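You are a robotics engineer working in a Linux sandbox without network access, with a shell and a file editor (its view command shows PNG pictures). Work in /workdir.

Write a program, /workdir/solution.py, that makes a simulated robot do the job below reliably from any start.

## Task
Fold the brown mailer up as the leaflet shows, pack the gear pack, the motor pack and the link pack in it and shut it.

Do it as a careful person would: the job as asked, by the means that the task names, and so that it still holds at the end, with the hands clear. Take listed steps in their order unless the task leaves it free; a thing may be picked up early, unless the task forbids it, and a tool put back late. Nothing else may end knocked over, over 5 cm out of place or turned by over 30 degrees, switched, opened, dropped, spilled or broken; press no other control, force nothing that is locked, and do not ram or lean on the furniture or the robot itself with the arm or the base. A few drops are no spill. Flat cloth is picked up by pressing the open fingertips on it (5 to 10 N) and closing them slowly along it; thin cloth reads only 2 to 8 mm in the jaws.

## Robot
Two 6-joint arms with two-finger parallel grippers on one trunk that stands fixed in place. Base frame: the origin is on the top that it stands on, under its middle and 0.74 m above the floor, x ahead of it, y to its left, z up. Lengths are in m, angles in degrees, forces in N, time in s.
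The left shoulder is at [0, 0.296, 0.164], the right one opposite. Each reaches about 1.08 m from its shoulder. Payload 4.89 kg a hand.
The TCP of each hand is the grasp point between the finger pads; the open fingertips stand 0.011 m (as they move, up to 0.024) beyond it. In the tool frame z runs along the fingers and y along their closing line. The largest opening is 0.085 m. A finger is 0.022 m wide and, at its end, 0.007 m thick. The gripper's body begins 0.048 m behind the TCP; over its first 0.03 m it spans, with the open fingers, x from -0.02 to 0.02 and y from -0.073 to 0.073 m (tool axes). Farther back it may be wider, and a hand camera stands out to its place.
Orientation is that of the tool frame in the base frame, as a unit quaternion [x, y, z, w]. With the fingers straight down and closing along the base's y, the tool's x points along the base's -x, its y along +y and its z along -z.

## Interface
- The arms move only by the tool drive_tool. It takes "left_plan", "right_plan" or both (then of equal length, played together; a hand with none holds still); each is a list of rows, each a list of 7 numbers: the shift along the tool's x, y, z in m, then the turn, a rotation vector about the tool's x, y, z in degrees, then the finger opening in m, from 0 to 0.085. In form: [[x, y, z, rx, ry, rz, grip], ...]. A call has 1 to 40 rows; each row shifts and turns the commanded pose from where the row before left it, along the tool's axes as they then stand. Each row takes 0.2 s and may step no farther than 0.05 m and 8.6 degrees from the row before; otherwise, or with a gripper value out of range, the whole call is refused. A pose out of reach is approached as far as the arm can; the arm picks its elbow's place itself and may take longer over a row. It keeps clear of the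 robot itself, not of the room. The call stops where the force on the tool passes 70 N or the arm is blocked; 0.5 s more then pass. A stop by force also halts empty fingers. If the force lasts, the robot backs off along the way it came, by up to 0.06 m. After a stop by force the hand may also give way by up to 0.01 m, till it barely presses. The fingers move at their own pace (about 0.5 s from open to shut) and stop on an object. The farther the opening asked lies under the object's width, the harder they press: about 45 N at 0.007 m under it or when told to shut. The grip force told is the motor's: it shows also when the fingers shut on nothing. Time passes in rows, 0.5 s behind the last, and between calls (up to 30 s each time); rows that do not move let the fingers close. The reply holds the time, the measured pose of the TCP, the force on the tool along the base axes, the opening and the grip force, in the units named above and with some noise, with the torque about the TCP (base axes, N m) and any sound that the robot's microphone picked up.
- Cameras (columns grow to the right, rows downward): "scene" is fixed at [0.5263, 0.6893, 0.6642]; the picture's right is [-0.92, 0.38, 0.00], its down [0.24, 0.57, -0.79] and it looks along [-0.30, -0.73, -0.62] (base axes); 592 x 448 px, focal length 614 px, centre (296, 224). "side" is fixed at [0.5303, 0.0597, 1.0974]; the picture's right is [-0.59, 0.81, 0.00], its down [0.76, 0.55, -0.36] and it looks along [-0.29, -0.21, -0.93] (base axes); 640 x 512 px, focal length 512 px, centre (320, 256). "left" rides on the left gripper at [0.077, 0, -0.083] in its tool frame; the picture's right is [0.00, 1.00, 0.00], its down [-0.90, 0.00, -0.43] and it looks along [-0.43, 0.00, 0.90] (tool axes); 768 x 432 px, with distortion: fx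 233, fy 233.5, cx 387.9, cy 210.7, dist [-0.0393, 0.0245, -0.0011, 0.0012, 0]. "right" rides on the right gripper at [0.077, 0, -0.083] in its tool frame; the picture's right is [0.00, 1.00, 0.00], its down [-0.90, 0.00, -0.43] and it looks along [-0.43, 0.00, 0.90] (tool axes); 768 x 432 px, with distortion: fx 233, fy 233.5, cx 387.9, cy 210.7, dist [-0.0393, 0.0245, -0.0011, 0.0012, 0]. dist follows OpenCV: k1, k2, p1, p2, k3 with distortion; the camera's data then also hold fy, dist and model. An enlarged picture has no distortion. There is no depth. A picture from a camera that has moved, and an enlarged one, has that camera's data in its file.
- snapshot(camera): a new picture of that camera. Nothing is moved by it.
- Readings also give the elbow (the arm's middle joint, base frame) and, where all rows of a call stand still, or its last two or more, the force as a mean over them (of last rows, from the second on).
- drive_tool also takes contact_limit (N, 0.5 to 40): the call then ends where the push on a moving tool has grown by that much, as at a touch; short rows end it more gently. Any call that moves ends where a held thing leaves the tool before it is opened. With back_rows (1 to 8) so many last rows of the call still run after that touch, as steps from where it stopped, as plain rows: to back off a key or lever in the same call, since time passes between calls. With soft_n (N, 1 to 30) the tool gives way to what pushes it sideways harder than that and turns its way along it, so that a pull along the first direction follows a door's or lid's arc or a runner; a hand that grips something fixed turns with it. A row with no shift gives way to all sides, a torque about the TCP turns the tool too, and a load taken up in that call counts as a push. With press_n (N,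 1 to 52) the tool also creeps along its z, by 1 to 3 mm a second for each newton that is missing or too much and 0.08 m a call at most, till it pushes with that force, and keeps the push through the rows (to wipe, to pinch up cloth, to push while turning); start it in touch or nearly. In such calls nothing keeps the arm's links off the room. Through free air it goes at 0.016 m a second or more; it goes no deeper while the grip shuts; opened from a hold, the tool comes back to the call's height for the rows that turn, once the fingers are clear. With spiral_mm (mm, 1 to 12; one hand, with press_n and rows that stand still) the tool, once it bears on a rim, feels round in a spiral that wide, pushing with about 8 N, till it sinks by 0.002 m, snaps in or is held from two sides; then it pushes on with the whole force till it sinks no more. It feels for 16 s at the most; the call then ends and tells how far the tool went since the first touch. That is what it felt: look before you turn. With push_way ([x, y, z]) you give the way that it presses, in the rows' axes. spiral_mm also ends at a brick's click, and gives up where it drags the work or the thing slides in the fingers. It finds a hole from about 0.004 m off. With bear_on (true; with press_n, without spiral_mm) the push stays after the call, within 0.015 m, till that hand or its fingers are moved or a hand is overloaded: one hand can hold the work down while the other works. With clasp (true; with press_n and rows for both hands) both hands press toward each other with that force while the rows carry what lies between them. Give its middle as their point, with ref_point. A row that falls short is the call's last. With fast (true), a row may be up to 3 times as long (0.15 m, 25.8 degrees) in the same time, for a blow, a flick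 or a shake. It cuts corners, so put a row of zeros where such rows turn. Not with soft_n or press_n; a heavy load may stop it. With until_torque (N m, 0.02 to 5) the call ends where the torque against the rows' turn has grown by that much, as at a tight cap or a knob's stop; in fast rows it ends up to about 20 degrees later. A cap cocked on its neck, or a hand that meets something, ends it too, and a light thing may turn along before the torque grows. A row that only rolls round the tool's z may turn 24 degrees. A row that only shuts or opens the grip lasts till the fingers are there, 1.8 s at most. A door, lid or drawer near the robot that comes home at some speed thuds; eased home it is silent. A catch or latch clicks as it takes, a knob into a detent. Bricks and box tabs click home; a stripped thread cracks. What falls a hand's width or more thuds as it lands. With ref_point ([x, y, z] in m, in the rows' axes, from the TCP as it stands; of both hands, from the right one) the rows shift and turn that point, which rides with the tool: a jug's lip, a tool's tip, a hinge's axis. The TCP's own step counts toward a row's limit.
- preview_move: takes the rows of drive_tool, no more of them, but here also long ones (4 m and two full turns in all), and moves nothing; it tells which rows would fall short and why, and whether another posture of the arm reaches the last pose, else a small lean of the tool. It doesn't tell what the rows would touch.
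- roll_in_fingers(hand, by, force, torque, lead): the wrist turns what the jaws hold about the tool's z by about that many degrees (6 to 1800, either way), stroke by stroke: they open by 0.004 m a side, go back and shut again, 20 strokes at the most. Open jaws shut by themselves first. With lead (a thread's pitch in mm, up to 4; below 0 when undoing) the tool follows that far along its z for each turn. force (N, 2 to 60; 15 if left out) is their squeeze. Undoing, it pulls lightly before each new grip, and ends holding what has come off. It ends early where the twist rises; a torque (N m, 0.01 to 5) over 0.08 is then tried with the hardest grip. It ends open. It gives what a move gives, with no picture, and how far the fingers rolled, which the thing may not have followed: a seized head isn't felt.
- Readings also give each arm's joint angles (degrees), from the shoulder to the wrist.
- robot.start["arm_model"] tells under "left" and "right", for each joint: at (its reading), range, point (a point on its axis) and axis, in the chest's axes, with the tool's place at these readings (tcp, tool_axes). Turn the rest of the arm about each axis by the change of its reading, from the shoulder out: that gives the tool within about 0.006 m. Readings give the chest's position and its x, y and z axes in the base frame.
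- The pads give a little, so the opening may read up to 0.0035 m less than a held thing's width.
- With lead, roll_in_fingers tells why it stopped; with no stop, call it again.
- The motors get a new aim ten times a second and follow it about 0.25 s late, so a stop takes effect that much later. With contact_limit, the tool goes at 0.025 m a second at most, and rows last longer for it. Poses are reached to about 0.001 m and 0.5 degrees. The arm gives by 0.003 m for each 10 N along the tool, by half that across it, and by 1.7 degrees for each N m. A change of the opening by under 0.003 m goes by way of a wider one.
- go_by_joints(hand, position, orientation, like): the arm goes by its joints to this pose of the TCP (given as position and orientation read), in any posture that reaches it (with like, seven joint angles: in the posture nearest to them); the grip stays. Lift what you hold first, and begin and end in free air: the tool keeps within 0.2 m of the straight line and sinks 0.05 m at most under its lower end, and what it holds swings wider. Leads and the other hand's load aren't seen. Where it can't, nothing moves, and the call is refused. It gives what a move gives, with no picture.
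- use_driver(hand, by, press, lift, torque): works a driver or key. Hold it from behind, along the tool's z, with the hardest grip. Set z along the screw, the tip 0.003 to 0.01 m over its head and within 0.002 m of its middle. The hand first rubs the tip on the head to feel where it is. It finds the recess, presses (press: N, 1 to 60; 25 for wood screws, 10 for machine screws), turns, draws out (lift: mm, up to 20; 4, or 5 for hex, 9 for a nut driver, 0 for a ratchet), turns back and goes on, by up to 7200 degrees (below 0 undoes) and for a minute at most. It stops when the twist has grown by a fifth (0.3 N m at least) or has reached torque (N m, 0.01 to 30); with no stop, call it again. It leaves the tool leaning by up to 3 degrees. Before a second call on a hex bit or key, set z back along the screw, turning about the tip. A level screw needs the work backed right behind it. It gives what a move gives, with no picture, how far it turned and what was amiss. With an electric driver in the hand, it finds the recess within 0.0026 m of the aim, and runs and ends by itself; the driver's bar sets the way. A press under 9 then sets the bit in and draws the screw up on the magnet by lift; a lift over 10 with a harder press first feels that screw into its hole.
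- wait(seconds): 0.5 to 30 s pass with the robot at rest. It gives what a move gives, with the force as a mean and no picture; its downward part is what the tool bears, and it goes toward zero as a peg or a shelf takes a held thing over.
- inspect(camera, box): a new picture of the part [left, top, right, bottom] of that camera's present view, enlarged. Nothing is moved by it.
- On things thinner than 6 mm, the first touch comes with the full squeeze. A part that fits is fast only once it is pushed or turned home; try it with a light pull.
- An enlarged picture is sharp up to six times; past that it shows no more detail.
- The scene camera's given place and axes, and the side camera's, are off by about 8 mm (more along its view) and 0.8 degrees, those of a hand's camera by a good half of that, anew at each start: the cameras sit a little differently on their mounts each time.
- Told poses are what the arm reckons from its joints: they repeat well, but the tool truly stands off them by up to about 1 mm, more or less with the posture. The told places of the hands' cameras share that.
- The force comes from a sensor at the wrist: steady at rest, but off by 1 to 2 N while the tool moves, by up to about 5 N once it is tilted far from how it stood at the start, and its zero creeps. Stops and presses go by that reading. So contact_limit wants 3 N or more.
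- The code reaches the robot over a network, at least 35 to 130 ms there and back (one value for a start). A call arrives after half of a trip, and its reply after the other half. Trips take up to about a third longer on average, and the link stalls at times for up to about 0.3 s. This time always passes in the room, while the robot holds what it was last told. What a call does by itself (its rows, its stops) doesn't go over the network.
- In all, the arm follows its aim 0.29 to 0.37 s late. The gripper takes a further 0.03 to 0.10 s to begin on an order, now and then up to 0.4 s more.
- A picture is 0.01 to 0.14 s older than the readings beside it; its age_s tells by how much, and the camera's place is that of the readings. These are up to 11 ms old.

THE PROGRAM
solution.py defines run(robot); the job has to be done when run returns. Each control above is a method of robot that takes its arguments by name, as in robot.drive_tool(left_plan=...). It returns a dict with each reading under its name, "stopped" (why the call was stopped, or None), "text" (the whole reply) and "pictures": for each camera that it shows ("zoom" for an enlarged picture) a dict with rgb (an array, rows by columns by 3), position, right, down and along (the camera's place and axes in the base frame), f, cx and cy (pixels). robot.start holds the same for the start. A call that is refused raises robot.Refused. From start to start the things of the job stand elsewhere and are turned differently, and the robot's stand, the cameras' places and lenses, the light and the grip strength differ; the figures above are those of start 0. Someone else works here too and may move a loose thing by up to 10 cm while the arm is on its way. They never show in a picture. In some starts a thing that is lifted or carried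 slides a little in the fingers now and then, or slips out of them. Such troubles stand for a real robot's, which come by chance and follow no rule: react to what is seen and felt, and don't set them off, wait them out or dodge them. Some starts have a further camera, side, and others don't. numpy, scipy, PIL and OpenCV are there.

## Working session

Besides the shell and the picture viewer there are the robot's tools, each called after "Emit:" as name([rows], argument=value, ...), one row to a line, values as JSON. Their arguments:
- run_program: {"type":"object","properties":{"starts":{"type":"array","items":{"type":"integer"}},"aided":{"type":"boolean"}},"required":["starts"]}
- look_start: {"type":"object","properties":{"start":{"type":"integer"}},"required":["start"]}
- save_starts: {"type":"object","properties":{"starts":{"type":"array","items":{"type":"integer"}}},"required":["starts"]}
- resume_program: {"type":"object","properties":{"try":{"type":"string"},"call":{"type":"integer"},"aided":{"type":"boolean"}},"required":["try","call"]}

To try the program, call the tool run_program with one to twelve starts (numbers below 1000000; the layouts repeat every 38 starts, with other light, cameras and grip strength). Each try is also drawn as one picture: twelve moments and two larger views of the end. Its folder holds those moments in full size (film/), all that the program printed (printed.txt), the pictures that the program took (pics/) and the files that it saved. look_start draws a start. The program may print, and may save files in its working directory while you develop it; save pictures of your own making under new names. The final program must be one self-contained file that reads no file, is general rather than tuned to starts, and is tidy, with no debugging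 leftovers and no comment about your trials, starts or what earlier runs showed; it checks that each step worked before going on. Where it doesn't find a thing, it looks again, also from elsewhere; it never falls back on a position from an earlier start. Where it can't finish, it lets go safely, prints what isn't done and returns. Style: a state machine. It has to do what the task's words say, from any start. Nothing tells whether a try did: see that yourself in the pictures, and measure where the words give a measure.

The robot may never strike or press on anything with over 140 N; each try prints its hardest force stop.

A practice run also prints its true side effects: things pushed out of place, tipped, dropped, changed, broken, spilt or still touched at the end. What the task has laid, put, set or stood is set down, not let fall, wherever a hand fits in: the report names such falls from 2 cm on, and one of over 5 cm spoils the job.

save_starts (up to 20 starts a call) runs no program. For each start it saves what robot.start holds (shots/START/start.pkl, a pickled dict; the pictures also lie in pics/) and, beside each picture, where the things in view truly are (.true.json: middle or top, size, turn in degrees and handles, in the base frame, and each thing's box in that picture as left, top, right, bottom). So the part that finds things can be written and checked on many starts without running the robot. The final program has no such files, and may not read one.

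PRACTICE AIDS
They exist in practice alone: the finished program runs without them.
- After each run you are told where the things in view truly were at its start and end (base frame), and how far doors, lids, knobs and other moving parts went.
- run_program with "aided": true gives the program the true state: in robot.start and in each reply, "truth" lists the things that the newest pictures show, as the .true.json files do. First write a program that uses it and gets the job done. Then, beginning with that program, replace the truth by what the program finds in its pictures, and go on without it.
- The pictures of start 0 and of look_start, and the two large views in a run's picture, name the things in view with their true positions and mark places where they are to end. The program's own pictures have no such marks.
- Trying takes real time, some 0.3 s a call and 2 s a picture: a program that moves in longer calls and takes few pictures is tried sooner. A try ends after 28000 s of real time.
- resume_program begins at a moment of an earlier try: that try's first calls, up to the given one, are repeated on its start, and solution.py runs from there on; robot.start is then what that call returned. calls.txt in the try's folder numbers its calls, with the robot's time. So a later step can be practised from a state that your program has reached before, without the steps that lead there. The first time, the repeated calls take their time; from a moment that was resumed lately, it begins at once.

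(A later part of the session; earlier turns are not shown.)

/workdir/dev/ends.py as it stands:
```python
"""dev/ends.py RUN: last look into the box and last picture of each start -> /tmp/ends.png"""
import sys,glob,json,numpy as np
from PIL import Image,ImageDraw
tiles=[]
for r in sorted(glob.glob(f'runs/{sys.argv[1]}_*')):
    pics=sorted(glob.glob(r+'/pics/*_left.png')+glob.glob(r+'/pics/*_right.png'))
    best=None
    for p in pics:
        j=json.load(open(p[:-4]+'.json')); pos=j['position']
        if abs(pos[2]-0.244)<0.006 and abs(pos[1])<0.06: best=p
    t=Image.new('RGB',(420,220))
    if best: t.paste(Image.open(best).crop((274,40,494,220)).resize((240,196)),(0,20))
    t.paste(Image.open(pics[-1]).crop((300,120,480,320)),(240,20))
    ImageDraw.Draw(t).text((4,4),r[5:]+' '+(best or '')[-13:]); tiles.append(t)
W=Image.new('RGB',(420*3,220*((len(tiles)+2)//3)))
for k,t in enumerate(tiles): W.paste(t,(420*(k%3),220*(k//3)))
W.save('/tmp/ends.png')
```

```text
truly, parts that move: brown mailer right front ear turns from 90 (shut) to 0 (open) degrees: -0 at the start, -76.7 to 149.5 on the way, 89.6 at the end; brown mailer left front ear turns from 90 (shut) to 0 (open) degrees: -0 at the start, -76.7 to 150.1 on the way, 89.6 at the end; brown mailer front wall turns from 90 (shut) to 0 (open) degrees: 0 at the start, 0 to 160.9 on the way, 90.2 at the end; brown mailer right inner wall turns from 90 (shut) to 0 (open) degrees: 0 at the start, -0.9 to 120.3 on the way, 89.7 at the end; brown mailer right wall top turns from 90 (shut) to 0 (open) degrees: 0 at the start, 0 to 91 on the way, 89.7 at the end; brown mailer right outer wall turns from 90 (shut) to 0 (open) degrees: -0 at the start, -0.1 to 90.4 on the way, 89.6 at the end; brown mailer left inner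 wall turns from 90 (shut) to 0 (open) degrees: 0 at the start, -0.9 to 110.2 on the way, 87.1 at the end; brown mailer left wall top turns from 90 (shut) to 0 (open) degrees: 0 at the start, 0 to 93.3 on the way, 92.3 at the end
Trouble with packing the gear pack: stopped in row 6 (right hand): the held thing left the tool; the commanded pose is now the measured one
Trouble with packing the motor pack: the fingers did not close on the motor pack
The mailer is folded, packed and shut.

start 501: the program ran to its end; ended at 602 s after 309 calls; force stops 0; side effects: none; picture: runs/057_start501/film.png
truly, at the start (base frame, m): brown mailer middle [0.306, 0.119, 0.002], turned 74.0 degrees; gear pack middle [0.054, -0.158, 0.008], turned -97.0 degrees; brown mailer inside top [0.303, 0.12, 0.003], turned 74.0 degrees; motor pack middle [0.338, 0.456, 0.009], turned -112.0 degrees; link pack middle [0.239, 0.377, 0.008], turned 121.0 degrees; brown mailer front wall middle [0.405, 0.091, 0.002], turned to 0.0 degrees (shut 90.0, open 0.0); brown mailer left front ear middle [0.367, -0.039, 0.002], turned to -0.0 degrees (shut 90.0, open 0.0); brown mailer right front ear middle [0.441, 0.221, 0.002], turned to -0.0 degrees (shut 90.0, open 0.0); brown mailer left outer wall middle [0.266, -0.02, 0.002], turned to 0.0 degrees (shut 90.0, open 0.0); brown mailer left wall top middle [0.255, -0.059, 0.002], turned to 0.0 degrees (shut 90.0, open 0.0); brown mailer left inner wall middle [0.245, -0.097, 0.002], turned to 0.0 degrees (shut 90.0, open 0.0); brown mailer right outer wall middle [0.346, 0.258, 0.002], turned to -0.0 degrees (shut 90.0, open 0.0); brown mailer back wall middle [0.207, 0.147, 0.002], turned to -0.0 degrees (shut 90.0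, open 0.0); brown mailer right wall top middle [0.357, 0.297, 0.002], turned to 0.0 degrees (shut 90.0, open 0.0); brown mailer left back ear middle [0.171, 0.017, 0.002], turned to 0.0 degrees (shut 90.0, open 0.0); brown mailer right inner wall middle [0.368, 0.334, 0.002], turned to 0.0 degrees (shut 90.0, open 0.0)
truly, at the end (base frame, m): brown mailer middle [0.324, 0.005, 0.002], turned -92.0 degrees; gear pack middle [0.325, -0.047, 0.011], turned 178.0 degrees; brown mailer inside top [0.328, 0.005, 0.003], turned -92.0 degrees; motor pack middle [0.327, 0.064, 0.012], turned -2.0 degrees; link pack middle [0.326, 0.008, 0.011], turned 178.0 degrees; brown mailer left wall top middle [0.327, 0.111, 0.074], turned to 91.8 degrees (shut 90.0, open 0.0); brown mailer right wall top middle [0.321, -0.1, 0.075], turned to 87.7 degrees (shut 90.0, open 0.0); brown mailer left lid wing middle [0.329, 0.101, 0.047], turned to 92.3 degrees (shut 90.0, open 0.0); brown mailer right lid wing middle [0.323, -0.091, 0.047], turned to 91.3 degrees (shut 90.0, open 0.0); brown mailer left front ear middle [0.292, 0.112, 0.036], turned to 89.6 degrees (shut 90.0, open 0.0); brown mailer left outer wall middle [0.328, 0.114, 0.038], turned to 89.6 degrees (shut 90.0, open 0.0); brown mailer right outer wall middle [0.321, -0.103, 0.038], turned to 89.6 degrees (shut 90.0, open 0.0); brown mailer left inner wall middle [0.327, 0.107, 0.038], turned to 87.6 degrees (shut 90.0, open 0.0); brown mailer right front ear middle [0.286, -0.099, 0.036], turned to 89.6 degrees (shut 90.0, open 0.0); brown mailer right inner wall middle [0.322, -0.096, 0.039], turned to 91.7 degrees (shut 90.0, open 0.0); brown mailer left back ear middle [0.364, 0.109, 0.037], turned to 89.6 degrees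 (shut 90.0, open 0.0)
truly, parts that move: brown mailer front wall turns from 90 (shut) to 0 (open) degrees: 0 at the start, 0 to 160.8 on the way, 90.9 at the end; brown mailer left front ear turns from 90 (shut) to 0 (open) degrees: -0 at the start, -76.2 to 150.8 on the way, 89.6 at the end; brown mailer right front ear turns from 90 (shut) to 0 (open) degrees: -0 at the start, -76.2 to 149.7 on the way, 89.6 at the end; brown mailer left outer wall turns from 90 (shut) to 0 (open) degrees: 0 at the start, -0.1 to 90.4 on the way, 89.6 at the end; brown mailer left wall top turns from 90 (shut) to 0 (open) degrees: 0 at the start, 0 to 92.8 on the way, 91.8 at the end; brown mailer left inner wall turns from 90 (shut) to 0 (open) degrees: 0 at the start, -0.5 to 110.4 on the way, 87.6 at the end; brown mailer right outer wall turns from 90 (shut) to 0 (open) degrees: -0 at the start, -0.1 to 90.4 on the way, 89.6 at the end; brown mailer back wall turns from 90 (shut) to 0 (open) degrees: -0 at the start, -0 to 161.3 on the way, 89.4 at the end
The mailer is folded, packed and shut.

start 505: the program ran to its end; ended at 640 s after 322 calls; force stops 0; side effects: none; picture: runs/057_start505/film.png
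truly, at the start (base frame, m): brown mailer middle [0.274, -0.119, 0.002], turned 101.0 degrees; gear pack middle [0.326, -0.445, 0.008], turned -100.0 degrees; brown mailer inside top [0.27, -0.119, 0.003], turned 101.0 degrees; motor pack middle [0.366, 0.257, 0.009], turned 160.0 degrees; link pack middle [0.163, 0.245, 0.008], turned -108.0 degrees; brown mailer left inner wall middle [0.319, -0.338, 0.002], turned to 0.0 degrees (shut 90.0, open 0.0); brown mailer left front ear middle [0.401, -0.231, 0.002], turned to -0.0 degrees (shut 90.0, open 0.0); brown mailer left wall top middle [0.311, -0.3, 0.002], turned to 0.0 degrees (shut 90.0, open 0.0); brown mailer right front ear middle [0.347, 0.034, 0.002], turned to -0.0 degrees (shut 90.0, open 0.0); brown mailer left outer wall middle [0.303, -0.261, 0.002], turned to 0.0 degrees (shut 90.0, open 0.0); brown mailer front wall middle [0.375, -0.098, 0.002], turned to 0.0 degrees (shut 90.0, open 0.0)
truly, at the end (base frame, m): brown mailer middle [0.322, 0.002, 0.002], turned -90.0 degrees; gear pack middle [0.323, -0.05, 0.011], turned 0.0 degrees; brown mailer inside top [0.326, 0.002, 0.003], turned -90.0 degrees; motor pack middle [0.325, 0.06, 0.012], turned -1.0 degrees; link pack middle [0.323, 0.004, 0.011], turned 0.0 degrees; brown mailer left wall top middle [0.322, 0.107, 0.074], turned to 92.3 degrees (shut 90.0, open 0.0); brown mailer right wall top middle [0.323, -0.103, 0.075], turned to 87.5 degrees (shut 90.0, open 0.0); brown mailer left lid wing middle [0.324, 0.098, 0.047], turned to 92.6 degrees (shut 90.0, open 0.0); brown mailer right lid wing middle [0.324, -0.094, 0.047], turned to 91.4 degrees (shut 90.0, open 0.0); brown mailer left outer wall middle [0.322, 0.11, 0.038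], turned to 89.6 degrees (shut 90.0, open 0.0); brown mailer left front ear middle [0.287, 0.107, 0.036], turned to 89.6 degrees (shut 90.0, open 0.0); brown mailer right outer wall middle [0.323, -0.107, 0.038], turned to 89.6 degrees (shut 90.0, open 0.0); brown mailer right front ear middle [0.287, -0.103, 0.036], turned to 89.6 degrees (shut 90.0, open 0.0); brown mailer left inner wall middle [0.322, 0.103, 0.038], turned to 87.2 degrees (shut 90.0, open 0.0); brown mailer right inner wall middle [0.323, -0.099, 0.039], turned to 91.9 degrees (shut 90.0, open 0.0); brown mailer left back ear middle [0.359, 0.107, 0.037], turned to 89.6 degrees (shut 90.0, open 0.0)
truly, parts that move: brown mailer left inner wall turns from 90 (shut) to 0 (open) degrees: 0 at the start, -0.1 to 108.9 on the way, 87.2 at the end; brown mailer left front ear turns from 90 (shut) to 0 (open) degrees: -0 at the start, -76.9 to 151.5 on the way, 89.6 at the end; brown mailer left wall top turns from 90 (shut) to 0 (open) degrees: 0 at the start, 0 to 92.9 on the way, 92.3 at the end; brown mailer right front ear turns from 90 (shut) to 0 (open) degrees: -0 at the start, -76.9 to 152 on the way, 89.6 at the end; brown mailer left outer wall turns from 90 (shut) to 0 (open) degrees: 0 at the start, -0.1 to 90.4 on the way, 89.6 at the end; brown mailer front wall turns from 90 (shut) to 0 (open) degrees: 0 at the start, 0 to 161 on the way, 91 at the end; brown mailer left back ear turns from 90 (shut) to 0 (open) degrees: 0 at the start, -77.1 to 148.2 on the way, 89.6 at the end; brown mailer right inner wall turns from 90 (shut) to 0 (open) degrees: 0 at the start, -0.5 to 119.5 on the way, 91.9 at the end
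The mailer is folded, packed and shut.

start 509: the program ran to its end; ended at 592 s after 306 calls; force stops 0; side effects: none; picture: runs/057_start509/film.png
truly, at the start (base frame, m): brown mailer middle [0.279, 0.087, 0.002], turned 116.0 degrees; gear pack middle [0.1, -0.259, 0.008], turned -110.0 degrees; brown mailer inside top [0.276, 0.085, 0.003], turned 116.0 degrees; motor pack middle [0.297, 0.376, 0.009], turned 67.0 degrees; link pack middle [0.286, 0.534, 0.008], turned -144.0 degrees; brown mailer left front ear middle [0.431, 0.011, 0.002], turned to -0.0 degrees (shut 90.0, open 0.0); brown mailer left wall top middle [0.361, -0.078, 0.002], turned to 0.0 degrees (shut 90.0, open 0.0); brown mailer left inner wall middle [0.379, -0.114, 0.002], turned to 0.0 degrees (shut 90.0, open 0.0); brown mailer left outer wall middle [0.344, -0.043, 0.002], turned to -0.0 degrees (shut 90.0, open 0.0); brown mailer front wall middle [0.372, 0.133, 0.002], turned to 0.0 degrees (shut 90.0, open 0.0); brown mailer right front ear middle [0.311, 0.253, 0.002], turned to -0.0 degrees (shut 90.0, open 0.0); brown mailer right inner wall middle [0.18, 0.288, 0.002], turned to 0.0 degrees (shut 90.0, open 0.0); brown mailer right wall top middle [0.197, 0.253, 0.002], turned to 0.0 degrees (shut 90.0, open 0.0); brown mailer right outer wall middle [0.215, 0.217, 0.002], turned to -0.0 degrees (shut 90.0, open 0.0); brown mailer left back ear middle [0.248, -0.079, 0.002], turned to 0.0 degrees (shut 90.0, open 0.0); brown mailer back wall middle [0.187, 0.041, 0.002], turned to -0.0 degrees (shut 90.0, open 0.0)
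truly, at the end (base frame, m): brown mailer middle [0.324, -0.003, 0.002], turned -87.0 degrees; gear pack middle [0.33, -0.058, 0.011], turned -177.0 degrees; brown mailer inside top [0.328, -0.003, 0.003], turned -87.0 degrees; motor pack middle [0.328, 0.054, 0.012], turned 3.0 degrees; link pack middle [0.329, 0.0, 0.011], turned -177.0 degrees; brown mailer left wall top middle [0.319, 0.102, 0.074], turned to 91.9 degrees (shut 90.0, open 0.0); brown mailer right wall top middle [0.329, -0.109, 0.075], turned to 90.1 degrees (shut 90.0, open 0.0); brown mailer left lid wing middle [0.321, 0.093, 0.045], turned to 91.9 degrees (shut 90.0, open 0.0); brown mailer right lid wing middle [0.331, -0.1, 0.045], turned to 90.4 degrees (shut 90.0, open 0.0); brown mailer right front ear middle [0.293, -0.11, 0.036], turned to 89.6 degrees (shut 90.0, open 0.0); brown mailer left outer wall middle [0.319, 0.105, 0.038], turned to 89.6 degrees (shut 90.0, open 0.0); brown mailer right outer wall middle [0.329, -0.112, 0.038], turned to 89.6 degrees (shut 90.0, open 0.0); brown mailer left front ear middle [0.283, 0.1, 0.036], turned to 89.6 degrees (shut 90.0, open 0.0); brown mailer left inner wall middle [0.319, 0.098, 0.038], turned to 87.5 degrees (shut 90.0, open 0.0); brown mailer right inner wall middle [0.329, -0.105, 0.039], turned to 89.4 degrees (shut 90.0, open 0.0); brown mailer left back ear middle [0.355, 0.103, 0.037], turned to 89.6 degrees (shut 90.0, open 0.0)
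truly, parts that move: brown mailer left front ear turns from 90 (shut) to 0 (open) degrees: -0 at the start, -76.7 to 150.1 on the way, 89.6 at the end; brown mailer left wall top turns from 90 (shut) to 0 (open) degrees: 0 at the start, 0 to 93.8 on the way, 91.9 at the end; brown mailer left inner wall turns from 90 (shut) to 0 (open) degrees: 0 at the start, -0.9 to 110.1 on the way, 87.5 at the end; brown mailer left outer wall turns from 90 (shut) to 0 (open) degrees: -0 at the start, -0.1 to 90.4 on the way, 89.6 at the end; brown mailer front wall turns from 90 (shut) to 0 (open) degrees: 0 at the start, 0 to 161 on the way, 90.6 at the end; brown mailer right front ear turns from 90 (shut) to 0 (open) degrees: -0 at the start, -76.7 to 150.3 on the way, 89.6 at the end; brown mailer right inner wall turns from 90 (shut) to 0 (open) degrees: 0 at the start, -1 to 120.7 on the way, 89.4 at the end; brown mailer right wall top turns from 90 (shut) to 0 (open) degrees: 0 at the start, 0 to 91.3 on the way, 90.1 at the end
The mailer is folded, packed and shut.

start 510: the program ran to its end; ended at 834 s after 431 calls; force stops 0; side effects: none; picture: runs/057_start510/film.png
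truly, at the start (base frame, m): brown mailer middle [0.14, 0.007, 0.002], turned -86.0 degrees; gear pack middle [0.207, 0.366, 0.008], turned -22.0 degrees; brown mailer inside top [0.144, 0.007, 0.003], turned -86.0 degrees; motor pack middle [0.241, -0.38, 0.009], turned 120.0 degrees; link pack middle [0.309, -0.278, 0.008], turned 72.0 degrees; leaflet middle [0.573, -0.04, 0.133], turned -88.0 degrees; brown mailer tuck flap middle [0.441, 0.026, 0.002], turned to -0.0 degrees (shut 90.0, open 0.0); brown mailer left lid wing middle [0.336, 0.144, 0.002], turned to 0.0 degrees (shut 90.0, open 0.0); brown mailer lid middle [0.344, 0.02, 0.002], turned to 0.0 degrees (shut 90.0, open 0.0); brown mailer right lid wing middle [0.352, -0.104, 0.002], turned to 0.0 degrees (shut 90.0, open 0.0); brown mailer back wall middle [0.243, 0.014, 0.002], turned to 0.0 degrees (shut 90.0, open 0.0); brown mailer left back ear middle [0.233, 0.148, 0.002], turned to 0.0 degrees (shut 90.0, open 0.0)
truly, at the end (base frame, m): brown mailer middle [0.323, 0.005, 0.002], turned -87.0 degrees; brown mailer inside top [0.327, 0.005, 0.003], turned -87.0 degrees; motor pack middle [0.326, 0.064, 0.012], turned -178.0 degrees; link pack middle [0.323, 0.008, 0.011], turned -177.0 degrees; brown mailer left wall top middle [0.317, 0.11, 0.074], turned to 91.6 degrees (shut 90.0, open 0.0); brown mailer right wall top middle [0.328, -0.1, 0.075], turned to 86.1 degrees (shut 90.0, open 0.0); brown mailer left lid wing middle [0.321, 0.101, 0.046], turned to 93.5 degrees (shut 90.0, open 0.0); brown mailer left outer wall middle [0.317, 0.114, 0.038], turned to 89.6 degrees (shut 90.0, open 0.0); brown mailer left front ear middle [0.279, 0.108, 0.038], turned to 89.6 degrees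 (shut 90.0, open 0.0); brown mailer right front ear middle [0.29, -0.102, 0.038], turned to 89.6 degrees (shut 90.0, open 0.0); brown mailer right lid wing middle [0.331, -0.091, 0.046], turned to 92.1 degrees (shut 90.0, open 0.0); brown mailer left inner wall middle [0.318, 0.106, 0.038], turned to 87.8 degrees (shut 90.0, open 0.0); brown mailer right outer wall middle [0.328, -0.103, 0.038], turned to 89.6 degrees (shut 90.0, open 0.0); brown mailer right inner wall middle [0.328, -0.096, 0.039], turned to 93.3 degrees (shut 90.0, open 0.0); brown mailer left back ear middle [0.355, 0.112, 0.038], turned to 89.6 degrees (shut 90.0, open 0.0); brown mailer right back ear middle [0.365, -0.098, 0.038], turned to 89.6 degrees (shut 90.0, open 0.0)
truly, parts that move: brown mailer tuck flap turns from 90 (shut) to 0 (open) degrees: -0 at the start, -0 to 115.8 on the way, 86.8 at the end; brown mailer left lid wing turns from 90 (shut) to 0 (open) degrees: 0 at the start, 0 to 161.7 on the way, 93.5 at the end; brown mailer lid turns from 90 (shut) to 0 (open) degrees: 0 at the start, -83.8 to 92.5 on the way, 92.5 at the end; brown mailer right lid wing turns from 90 (shut) to 0 (open) degrees: 0 at the start, -0.3 to 159.5 on the way, 92.1 at the end; brown mailer back wall turns from 90 (shut) to 0 (open) degrees: 0 at the start, -0.1 to 161.5 on the way, 88.2 at the end; brown mailer left back ear turns from 90 (shut) to 0 (open) degrees: 0 at the start, -78.6 to 147.5 on the way, 89.6 at the end; brown mailer right back ear turns from 90 (shut) to 0 (open) degrees: 0 at the start, -78.6 to 148.1 on the way, 89.6 at the end; brown mailer right inner wall turns from 90 (shut) to 0 (open) degrees: 0 at the start, -0.6 to 120.2 on the way, 93.3 at the end
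The mailer is folded, packed and shut.

start 518: the program ran to its end; ended at 615 s after 322 calls; force stops 0; side effects: none; picture: runs/057_start518/film.png
truly, at the start (base frame, m): brown mailer middle [0.301, -0.043, 0.002], turned 84.0 degrees; gear pack middle [0.341, -0.376, 0.008], turned -134.0 degrees; brown mailer inside top [0.297, -0.043, 0.003], turned 84.0 degrees; motor pack middle [0.361, 0.336, 0.009], turned 80.0 degrees; link pack middle [0.056, 0.197, 0.008], turned 122.0 degrees; brown mailer left front ear middle [0.387, -0.189, 0.002], turned to -0.0 degrees (shut 90.0, open 0.0); brown mailer right front ear middle [0.417, 0.08, 0.002], turned to -0.0 degrees (shut 90.0, open 0.0); brown mailer right inner wall middle [0.325, 0.179, 0.002], turned to 0.0 degrees (shut 90.0, open 0.0); brown mailer right wall top middle [0.321, 0.14, 0.002], turned to 0.0 degrees (shut 90.0, open 0.0); brown mailer front wall middle [0.403, -0.055, 0.002], turned to 0.0 degrees (shut 90.0, open 0.0); brown mailer right outer wall middle [0.317, 0.101, 0.002], turned to -0.0 degrees (shut 90.0, open 0.0); brown mailer left inner wall middle [0.276, -0.266, 0.002], turned to 0.0 degrees (shut 90.0, open 0.0); brown mailer left wall top middle [0.28, -0.227, 0.002], turned to 0.0 degrees (shut 90.0, open 0.0); brown mailer left outer wall middle [0.285, -0.188, 0.002], turned to 0.0 degrees (shut 90.0, open 0.0); brown mailer right back ear middle [0.214, 0.102, 0.002], turned to 0.0 degrees (shut 90.0, open 0.0)
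truly, at the end (base frame, m): brown mailer middle [0.325, 0.001, 0.002], turned -86.0 degrees; gear pack middle [0.334, -0.051, 0.011], turned 3.0 degrees; brown mailer inside top [0.329, 0.001, 0.003], turned -86.0 degrees; motor pack middle [0.325, 0.057, 0.012], turned 3.0 degrees; link pack middle [0.329, 0.004, 0.011], turned -176.0 degrees; brown mailer left wall top middle [0.318, 0.106, 0.074], turned to 91.8 degrees (shut 90.0, open 0.0); brown mailer right wall top middle [0.331, -0.104, 0.075], turned to 87.1 degrees (shut 90.0, open 0.0); brown mailer left lid wing middle [0.321, 0.096, 0.045], turned to 93.1 degrees (shut 90.0, open 0.0); brown mailer left outer wall middle [0.318, 0.109, 0.038], turned to 89.6 degrees (shut 90.0, open 0.0); brown mailer right front ear middle [0.296, -0.106, 0.036], turned to 89.6 degrees (shut 90.0, open 0.0); brown mailer right lid wing middle [0.333, -0.095, 0.045], turned to 92.5 degrees (shut 90.0, open 0.0); brown mailer left front ear middle [0.282, 0.103, 0.036], turned to 89.6 degrees (shut 90.0, open 0.0); brown mailer left inner wall middle [0.318, 0.102, 0.038], turned to 87.7 degrees (shut 90.0, open 0.0); brown mailer right outer wall middle [0.332, -0.107, 0.038], turned to 89.6 degrees (shut 90.0, open 0.0); brown mailer right inner wall middle [0.331, -0.1, 0.039], turned to 92.3 degrees (shut 90.0, open 0.0); brown mailer left back ear middle [0.354, 0.108, 0.037], turned to 89.6 degrees (shut 90.0, open 0.0)
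truly, parts that move: brown mailer left front ear turns from 90 (shut) to 0 (open) degrees: -0 at the start, -76.2 to 149.3 on the way, 89.6 at the end; brown mailer right front ear turns from 90 (shut) to 0 (open) degrees: -0 at the start, -76.2 to 149.3 on the way, 89.6 at the end; brown mailer right inner wall turns from 90 (shut) to 0 (open) degrees: 0 at the start, 0 to 120 on the way, 92.3 at the end; brown mailer right wall top turns from 90 (shut) to 0 (open) degrees: 0 at the start, 0 to 88.3 on the way, 87.1 at the end; brown mailer front wall turns from 90 (shut) to 0 (open) degrees: 0 at the start, 0 to 160.8 on the way, 90.8 at the end; brown mailer right outer wall turns from 90 (shut) to 0 (open) degrees: -0 at the start, -0.1 to 90.4 on the way, 89.6 at the end; brown mailer left inner wall turns from 90 (shut) to 0 (open) degrees: 0 at the start, -0.9 to 109 on the way, 87.7 at the end; brown mailer left wall top turns from 90 (shut) to 0 (open) degrees: 0 at the start, 0 to 92.5 on the way, 91.8 at the end
Trouble with raising the front wall: stopped in row 34 (left hand): the held thing left the tool; the commanded pose is now the measured one
The mailer is folded, packed and shut.

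start 527: the program ran to its end; ended at 634 s after 329 calls; force stops 0; side effects: none; picture: runs/057_start527/film.png
truly, at the start (base frame, m): brown mailer middle [0.188, -0.002, 0.002], turned 123.0 degrees; gear pack middle [0.217, -0.434, 0.008], turned 168.0 degrees; brown mailer inside top [0.185, -0.004, 0.003], turned 123.0 degrees; motor pack middle [0.252, 0.32, 0.009], turned -167.0 degrees; link pack middle [0.028, 0.286, 0.008], turned 157.0 degrees; brown mailer left front ear middle [0.347, -0.061, 0.002], turned to -0.0 degrees (shut 90.0, open 0.0); brown mailer left inner wall middle [0.31, -0.191, 0.002], turned to 0.0 degrees (shut 90.0, open 0.0); brown mailer left wall top middle [0.288, -0.158, 0.002], turned to 0.0 degrees (shut 90.0, open 0.0); brown mailer left outer wall middle [0.267, -0.124, 0.002], turned to 0.0 degrees (shut 90.0, open 0.0)
truly, at the end (base frame, m): brown mailer middle [0.308, 0.006, 0.002], turned -89.0 degrees; gear pack middle [0.312, -0.047, 0.011], turned -179.0 degrees; brown mailer inside top [0.312, 0.007, 0.003], turned -89.0 degrees; motor pack middle [0.311, 0.065, 0.012], turned -180.0 degrees; brown mailer left wall top middle [0.306, 0.112, 0.074], turned to 92.6 degrees (shut 90.0, open 0.0); brown mailer right wall top middle [0.309, -0.099, 0.074], turned to 93.1 degrees (shut 90.0, open 0.0); brown mailer left lid wing middle [0.308, 0.103, 0.047], turned to 91.9 degrees (shut 90.0, open 0.0); brown mailer left outer wall middle [0.306, 0.115, 0.038], turned to 89.6 degrees (shut 90.0, open 0.0); brown mailer right lid wing middle [0.311, -0.089, 0.047], turned to 92.4 degrees (shut 90.0, open 0.0); brown mailer left inner wall middle [0.306, 0.108, 0.038], turned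 to 86.9 degrees (shut 90.0, open 0.0); brown mailer left front ear middle [0.27, 0.111, 0.036], turned to 89.6 degrees (shut 90.0, open 0.0); brown mailer right outer wall middle [0.309, -0.102, 0.038], turned to 89.6 degrees (shut 90.0, open 0.0); brown mailer right front ear middle [0.274, -0.099, 0.036], turned to 89.6 degrees (shut 90.0, open 0.0); brown mailer right inner wall middle [0.309, -0.095, 0.038], turned to 86.3 degrees (shut 90.0, open 0.0); brown mailer left back ear middle [0.343, 0.112, 0.037], turned to 89.6 degrees (shut 90.0, open 0.0); brown mailer right back ear middle [0.346, -0.098, 0.037], turned to 89.6 degrees (shut 90.0, open 0.0)
truly, parts that move: brown mailer left front ear turns from 90 (shut) to 0 (open) degrees: -0 at the start, -77.3 to 150.9 on the way, 89.6 at the end; brown mailer left inner wall turns from 90 (shut) to 0 (open) degrees: 0 at the start, -0.1 to 110.2 on the way, 86.9 at the end; brown mailer left wall top turns from 90 (shut) to 0 (open) degrees: 0 at the start, 0 to 97.2 on the way, 92.6 at the end; brown mailer left outer wall turns from 90 (shut) to 0 (open) degrees: 0 at the start, -0.1 to 90.4 on the way, 89.6 at the end; brown mailer front wall turns from 90 (shut) to 0 (open) degrees: 0 at the start, 0 to 161.1 on the way, 91 at the end; brown mailer right front ear turns from 90 (shut) to 0 (open) degrees: -0 at the start, -77.3 to 148.9 on the way, 89.6 at the end; brown mailer left back ear turns from 90 (shut) to 0 (open) degrees: 0 at the start, -77.6 to 147.4 on the way, 89.6 at the end; brown mailer right outer wall turns from 90 (shut) to 0 (open) degrees: -0 at the start, -0.1 to 90.4 on the way, 89.6 at the end
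The mailer is folded, packed and shut.
```

```bash
cd /workdir && python3 dev/ends.py 057
```

```text
(no output)
```

View /tmp/ends.png

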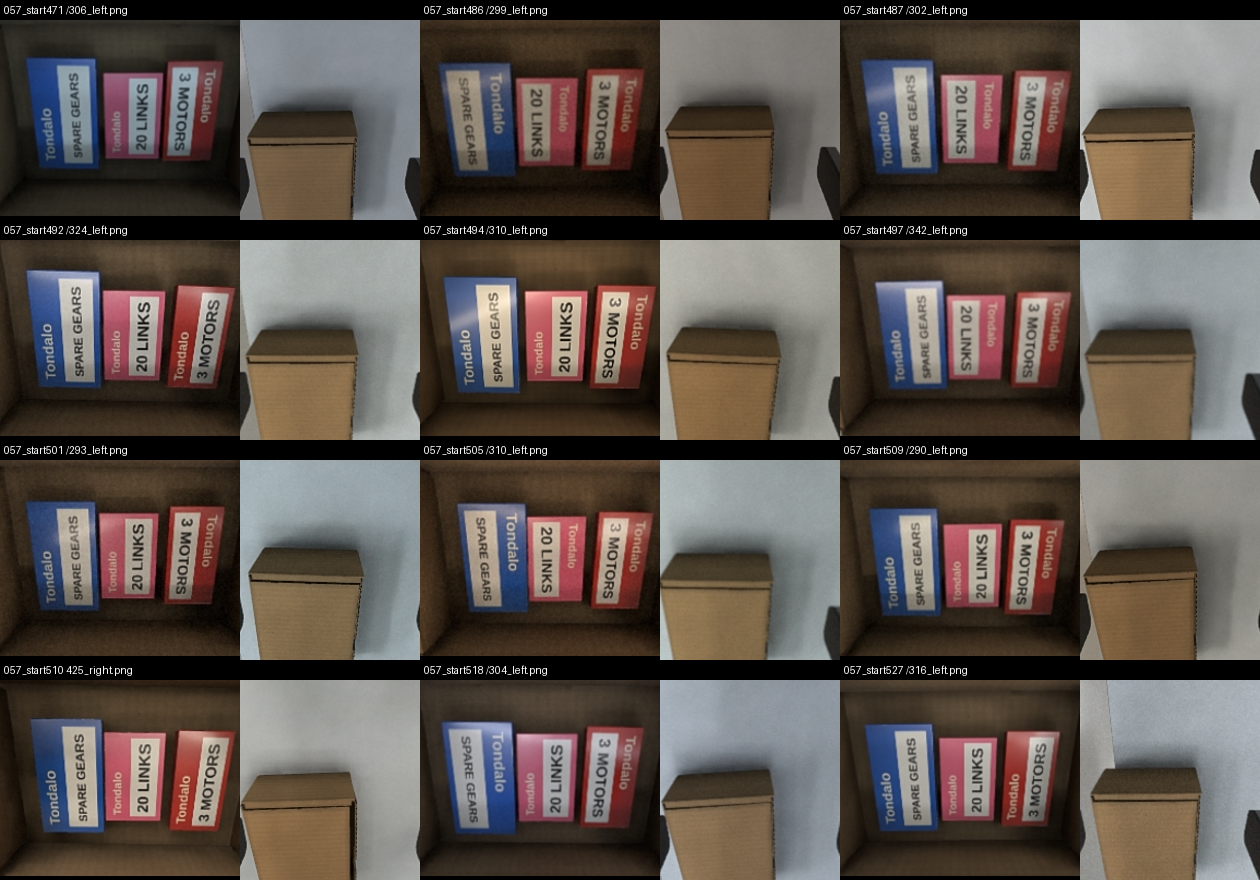

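View /workdir/runs/057_start510/film.png

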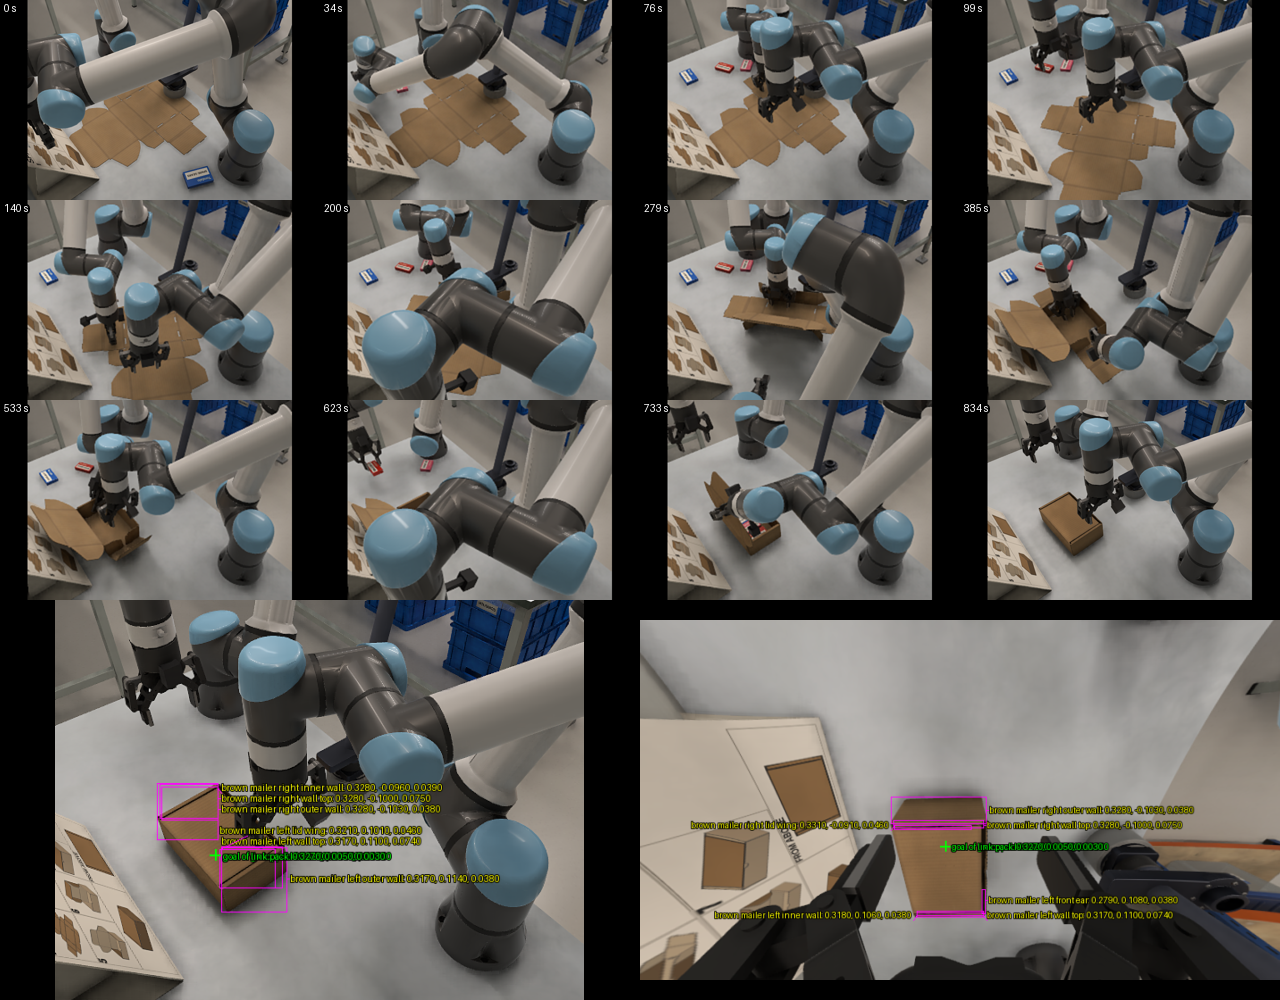

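Emit:
run_program(starts=[495,496,498,500,503,507,512,514,516,520,522,529])

```text
start 495: the program ran to its end; ended at 626 s after 334 calls; force stops 0; side effects: none; picture: runs/058_start495/film.png
truly, at the start (base frame, m): brown mailer middle [0.306, -0.048, 0.002], turned 79.0 degrees; gear pack middle [0.344, -0.431, 0.008], turned -16.0 degrees; brown mailer inside top [0.302, -0.047, 0.003], turned 79.0 degrees; motor pack middle [0.181, 0.238, 0.009], turned 149.0 degrees; link pack middle [0.2, 0.352, 0.008], turned 171.0 degrees; brown mailer left front ear middle [0.379, -0.2, 0.002], turned to -0.0 degrees (shut 90.0, open 0.0); brown mailer front wall middle [0.406, -0.068, 0.002], turned to 0.0 degrees (shut 90.0, open 0.0); brown mailer right inner wall middle [0.35, 0.172, 0.002], turned to 0.0 degrees (shut 90.0, open 0.0); brown mailer right front ear middle [0.432, 0.065, 0.002], turned to -0.0 degrees (shut 90.0, open 0.0); brown mailer left outer wall middle [0.277, -0.19, 0.002], turned to 0.0 degrees (shut 90.0, open 0.0); brown mailer right wall top middle [0.342, 0.134, 0.002], turned to 0.0 degrees (shut 90.0, open 0.0); brown mailer left wall top middle [0.269, -0.229, 0.002], turned to 0.0 degrees (shut 90.0, open 0.0); brown mailer left inner wall middle [0.262, -0.267, 0.002], turned to 0.0 degrees (shut 90.0, open 0.0); brown mailer right outer wall middle [0.334, 0.095, 0.002], turned to -0.0 degrees (shut 90.0, open 0.0)
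truly, at the end (base frame, m): brown mailer middle [0.328, 0.003, 0.002], turned -89.0 degrees; gear pack middle [0.331, -0.049, 0.011], turned 0.0 degrees; brown mailer inside top [0.332, 0.003, 0.003], turned -89.0 degrees; motor pack middle [0.328, 0.061, 0.012], turned -180.0 degrees; link pack middle [0.331, 0.009, 0.011], turned -180.0 degrees; brown mailer left wall top middle [0.326, 0.108, 0.074], turned to 91.4 degrees (shut 90.0, open 0.0); brown mailer right wall top middle [0.33, -0.102, 0.075], turned to 87.0 degrees (shut 90.0, open 0.0); brown mailer left lid wing middle [0.328, 0.099, 0.047], turned to 91.6 degrees (shut 90.0, open 0.0); brown mailer right lid wing middle [0.331, -0.093, 0.047], turned to 91.4 degrees (shut 90.0, open 0.0); brown mailer left outer wall middle [0.326, 0.111, 0.038], turned to 89.6 degrees (shut 90.0, open 0.0); brown mailer left front ear middle [0.291, 0.107, 0.036], turned to 89.6 degrees (shut 90.0, open 0.0); brown mailer right outer wall middle [0.33, -0.106, 0.038], turned to 89.6 degrees (shut 90.0, open 0.0); brown mailer right front ear middle [0.294, -0.103, 0.036], turned to 89.6 degrees (shut 90.0, open 0.0); brown mailer left inner wall middle [0.326, 0.104, 0.038], turned to 88.0 degrees (shut 90.0, open 0.0); brown mailer right inner wall middle [0.33, -0.098, 0.039], turned to 92.5 degrees (shut 90.0, open 0.0); brown mailer left back ear middle [0.363, 0.109, 0.037], turned to 89.6 degrees (shut 90.0, open 0.0)
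truly, parts that move: brown mailer left front ear turns from 90 (shut) to 0 (open) degrees: -0 at the start, -76.3 to 149.7 on the way, 89.6 at the end; brown mailer front wall turns from 90 (shut) to 0 (open) degrees: 0 at the start, 0 to 160.8 on the way, 90.7 at the end; brown mailer right inner wall turns from 90 (shut) to 0 (open) degrees: 0 at the start, -0.6 to 119.6 on the way, 92.5 at the end; brown mailer right front ear turns from 90 (shut) to 0 (open) degrees: -0 at the start, -76.3 to 149.5 on the way, 89.6 at the end; brown mailer left outer wall turns from 90 (shut) to 0 (open) degrees: 0 at the start, -0.1 to 90.5 on the way, 89.6 at the end; brown mailer right wall top turns from 90 (shut) to 0 (open) degrees: 0 at the start, 0 to 88.1 on the way, 87 at the end; brown mailer left wall top turns from 90 (shut) to 0 (open) degrees: 0 at the start, 0 to 92.5 on the way, 91.4 at the end; brown mailer left inner wall turns from 90 (shut) to 0 (open) degrees: 0 at the start, -0.5 to 109.1 on the way, 88 at the end
Trouble with packing the link pack: stopped in row 6 (left hand): the held thing left the tool; the commanded pose is now the measured one
The mailer is folded, packed and shut.

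start 496: the program ran to its end; ended at 655 s after 349 calls; force stops 0; side effects: none; picture: runs/058_start496/film.png
truly, at the start (base frame, m): brown mailer middle [0.269, -0.121, 0.002], turned 62.0 degrees; gear pack middle [0.325, -0.42, 0.008], turned 124.0 degrees; brown mailer inside top [0.265, -0.119, 0.003], turned 62.0 degrees; motor pack middle [0.302, 0.248, 0.009], turned -108.0 degrees; link pack middle [0.061, 0.281, 0.008], turned 122.0 degrees; brown mailer right inner wall middle [0.376, 0.076, 0.002], turned to 0.0 degrees (shut 90.0, open 0.0); brown mailer right front ear middle [0.423, -0.05, 0.002], turned to -0.0 degrees (shut 90.0, open 0.0); brown mailer right wall top middle [0.357, 0.042, 0.002], turned to 0.0 degrees (shut 90.0, open 0.0); brown mailer right outer wall middle [0.338, 0.007, 0.002], turned to -0.0 degrees (shut 90.0, open 0.0); brown mailer right back ear middle [0.244, 0.047, 0.002], turned to 0.0 degrees (shut 90.0, open 0.0); brown mailer front wall middle [0.359, -0.17, 0.002], turned to 0.0 degrees (shut 90.0, open 0.0)
truly, at the end (base frame, m): brown mailer middle [0.321, 0.002, 0.002], turned -89.0 degrees; gear pack middle [0.325, -0.049, 0.011], turned -180.0 degrees; brown mailer inside top [0.325, 0.002, 0.003], turned -89.0 degrees; motor pack middle [0.327, 0.061, 0.012], turned 0.0 degrees; link pack middle [0.324, 0.004, 0.011], turned -180.0 degrees; brown mailer left wall top middle [0.32, 0.108, 0.074], turned to 92.8 degrees (shut 90.0, open 0.0); brown mailer right wall top middle [0.322, -0.103, 0.075], turned to 88.7 degrees (shut 90.0, open 0.0); brown mailer left lid wing middle [0.321, 0.099, 0.046], turned to 91.7 degrees (shut 90.0, open 0.0); brown mailer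 right lid wing middle [0.323, -0.094, 0.046], turned to 90.3 degrees (shut 90.0, open 0.0); brown mailer left outer wall middle [0.32, 0.111, 0.038], turned to 89.6 degrees (shut 90.0, open 0.0); brown mailer left front ear middle [0.284, 0.107, 0.036], turned to 89.6 degrees (shut 90.0, open 0.0); brown mailer right outer wall middle [0.322, -0.106, 0.038], turned to 89.6 degrees (shut 90.0, open 0.0); brown mailer right front ear middle [0.286, -0.103, 0.036], turned to 89.6 degrees (shut 90.0, open 0.0); brown mailer left inner wall middle [0.32, 0.104, 0.038], turned to 86.6 degrees (shut 90.0, open 0.0); brown mailer right inner wall middle [0.322, -0.099, 0.039], turned to 90.7 degrees (shut 90.0, open 0.0); brown mailer left back ear middle [0.356, 0.108, 0.037], turned to 89.6 degrees (shut 90.0, open 0.0)
truly, parts that move: brown mailer right inner wall turns from 90 (shut) to 0 (open) degrees: 0 at the start, 0 to 120.2 on the way, 90.7 at the end; brown mailer right front ear turns from 90 (shut) to 0 (open) degrees: -0 at the start, -76.9 to 150 on the way, 89.6 at the end; brown mailer right wall top turns from 90 (shut) to 0 (open) degrees: 0 at the start, 0 to 89.8 on the way, 88.7 at the end; brown mailer right outer wall turns from 90 (shut) to 0 (open) degrees: -0 at the start, -0.1 to 90.4 on the way, 89.6 at the end; brown mailer right back ear turns from 90 (shut) to 0 (open) degrees: 0 at the start, -77.8 to 149.9 on the way, 89.6 at the end; brown mailer front wall turns from 90 (shut) to 0 (open) degrees: 0 at the start, 0 to 161 on the way, 90.5 at the end; brown mailer left front ear turns from 90 (shut) to 0 (open) degrees: -0 at the start, -76.9 to 150.5 on the way, 89.6 at the end; brown mailer left outer wall turns from 90 (shut) to 0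 (open) degrees: 0 at the start, -0.1 to 90.4 on the way, 89.6 at the end
Trouble with raising the front wall: stopped in row 6 (left hand): the held thing left the tool; the commanded pose is now the measured one
Trouble with raising the front wall: the fingers did not close on the motor pack
The mailer is folded, packed and shut.

start 498: the program ran to its end; ended at 655 s after 318 calls; force stops 0; side effects: none; picture: runs/058_start498/film.png
truly, at the start (base frame, m): brown mailer middle [0.347, -0.074, 0.002], turned 79.0 degrees; gear pack middle [0.334, -0.423, 0.008], turned 169.0 degrees; brown mailer inside top [0.343, -0.073, 0.003], turned 79.0 degrees; motor pack middle [0.355, 0.314, 0.009], turned -117.0 degrees; link pack middle [0.085, 0.157, 0.008], turned -122.0 degrees; brown mailer left front ear middle [0.422, -0.225, 0.002], turned to -0.0 degrees (shut 90.0, open 0.0); brown mailer front wall middle [0.448, -0.093, 0.002], turned to 0.0 degrees (shut 90.0, open 0.0); brown mailer left outer wall middle [0.32, -0.216, 0.002], turned to 0.0 degrees (shut 90.0, open 0.0); brown mailer left wall top middle [0.312, -0.255, 0.002], turned to 0.0 degrees (shut 90.0, open 0.0); brown mailer right front ear middle [0.473, 0.04, 0.002], turned to -0.0 degrees (shut 90.0, open 0.0); brown mailer left inner wall middle [0.305, -0.294, 0.002], turned to 0.0 degrees (shut 90.0, open 0.0); brown mailer right inner wall middle [0.39, 0.147, 0.002], turned to 0.0 degrees (shut 90.0, open 0.0); brown mailer right wall top middle [0.382, 0.108, 0.002], turned to 0.0 degrees (shut 90.0, open 0.0); brown mailer right outer wall middle [0.375, 0.069, 0.002], turned to -0.0 degrees (shut 90.0, open 0.0); brown mailer left back ear middle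 [0.222, -0.187, 0.002], turned to 0.0 degrees (shut 90.0, open 0.0); brown mailer back wall middle [0.246, -0.054, 0.002], turned to -0.0 degrees (shut 90.0, open 0.0)
truly, at the end (base frame, m): brown mailer middle [0.323, 0.006, 0.002], turned -89.0 degrees; gear pack middle [0.326, -0.046, 0.011], turned -180.0 degrees; brown mailer inside top [0.327, 0.006, 0.003], turned -89.0 degrees; motor pack middle [0.327, 0.065, 0.012], turned 1.0 degrees; link pack middle [0.327, 0.01, 0.011], turned 0.0 degrees; brown mailer left wall top middle [0.321, 0.111, 0.074], turned to 92.1 degrees (shut 90.0, open 0.0); brown mailer right wall top middle [0.324, -0.099, 0.075], turned to 89.1 degrees (shut 90.0, open 0.0); brown mailer left lid wing middle [0.323, 0.102, 0.046], turned to 92.2 degrees (shut 90.0, open 0.0); brown mailer right lid wing middle [0.326, -0.09, 0.046], turned to 91.4 degrees (shut 90.0, open 0.0); brown mailer left outer wall middle [0.321, 0.115, 0.038], turned to 89.6 degrees (shut 90.0, open 0.0); brown mailer left front ear middle [0.285, 0.111, 0.036], turned to 89.6 degrees (shut 90.0, open 0.0); brown mailer left inner wall middle [0.321, 0.108, 0.038], turned to 87.3 degrees (shut 90.0, open 0.0); brown mailer right outer wall middle [0.324, -0.102, 0.038], turned to 89.6 degrees (shut 90.0, open 0.0); brown mailer right front ear middle [0.288, -0.099, 0.036], turned to 89.6 degrees (shut 90.0, open 0.0); brown mailer right inner wall middle [0.324, -0.095, 0.039], turned to 90.3 degrees (shut 90.0, open 0.0); brown mailer left back ear middle [0.358, 0.112, 0.037], turned to 89.6 degrees (shut 90.0, open 0.0)
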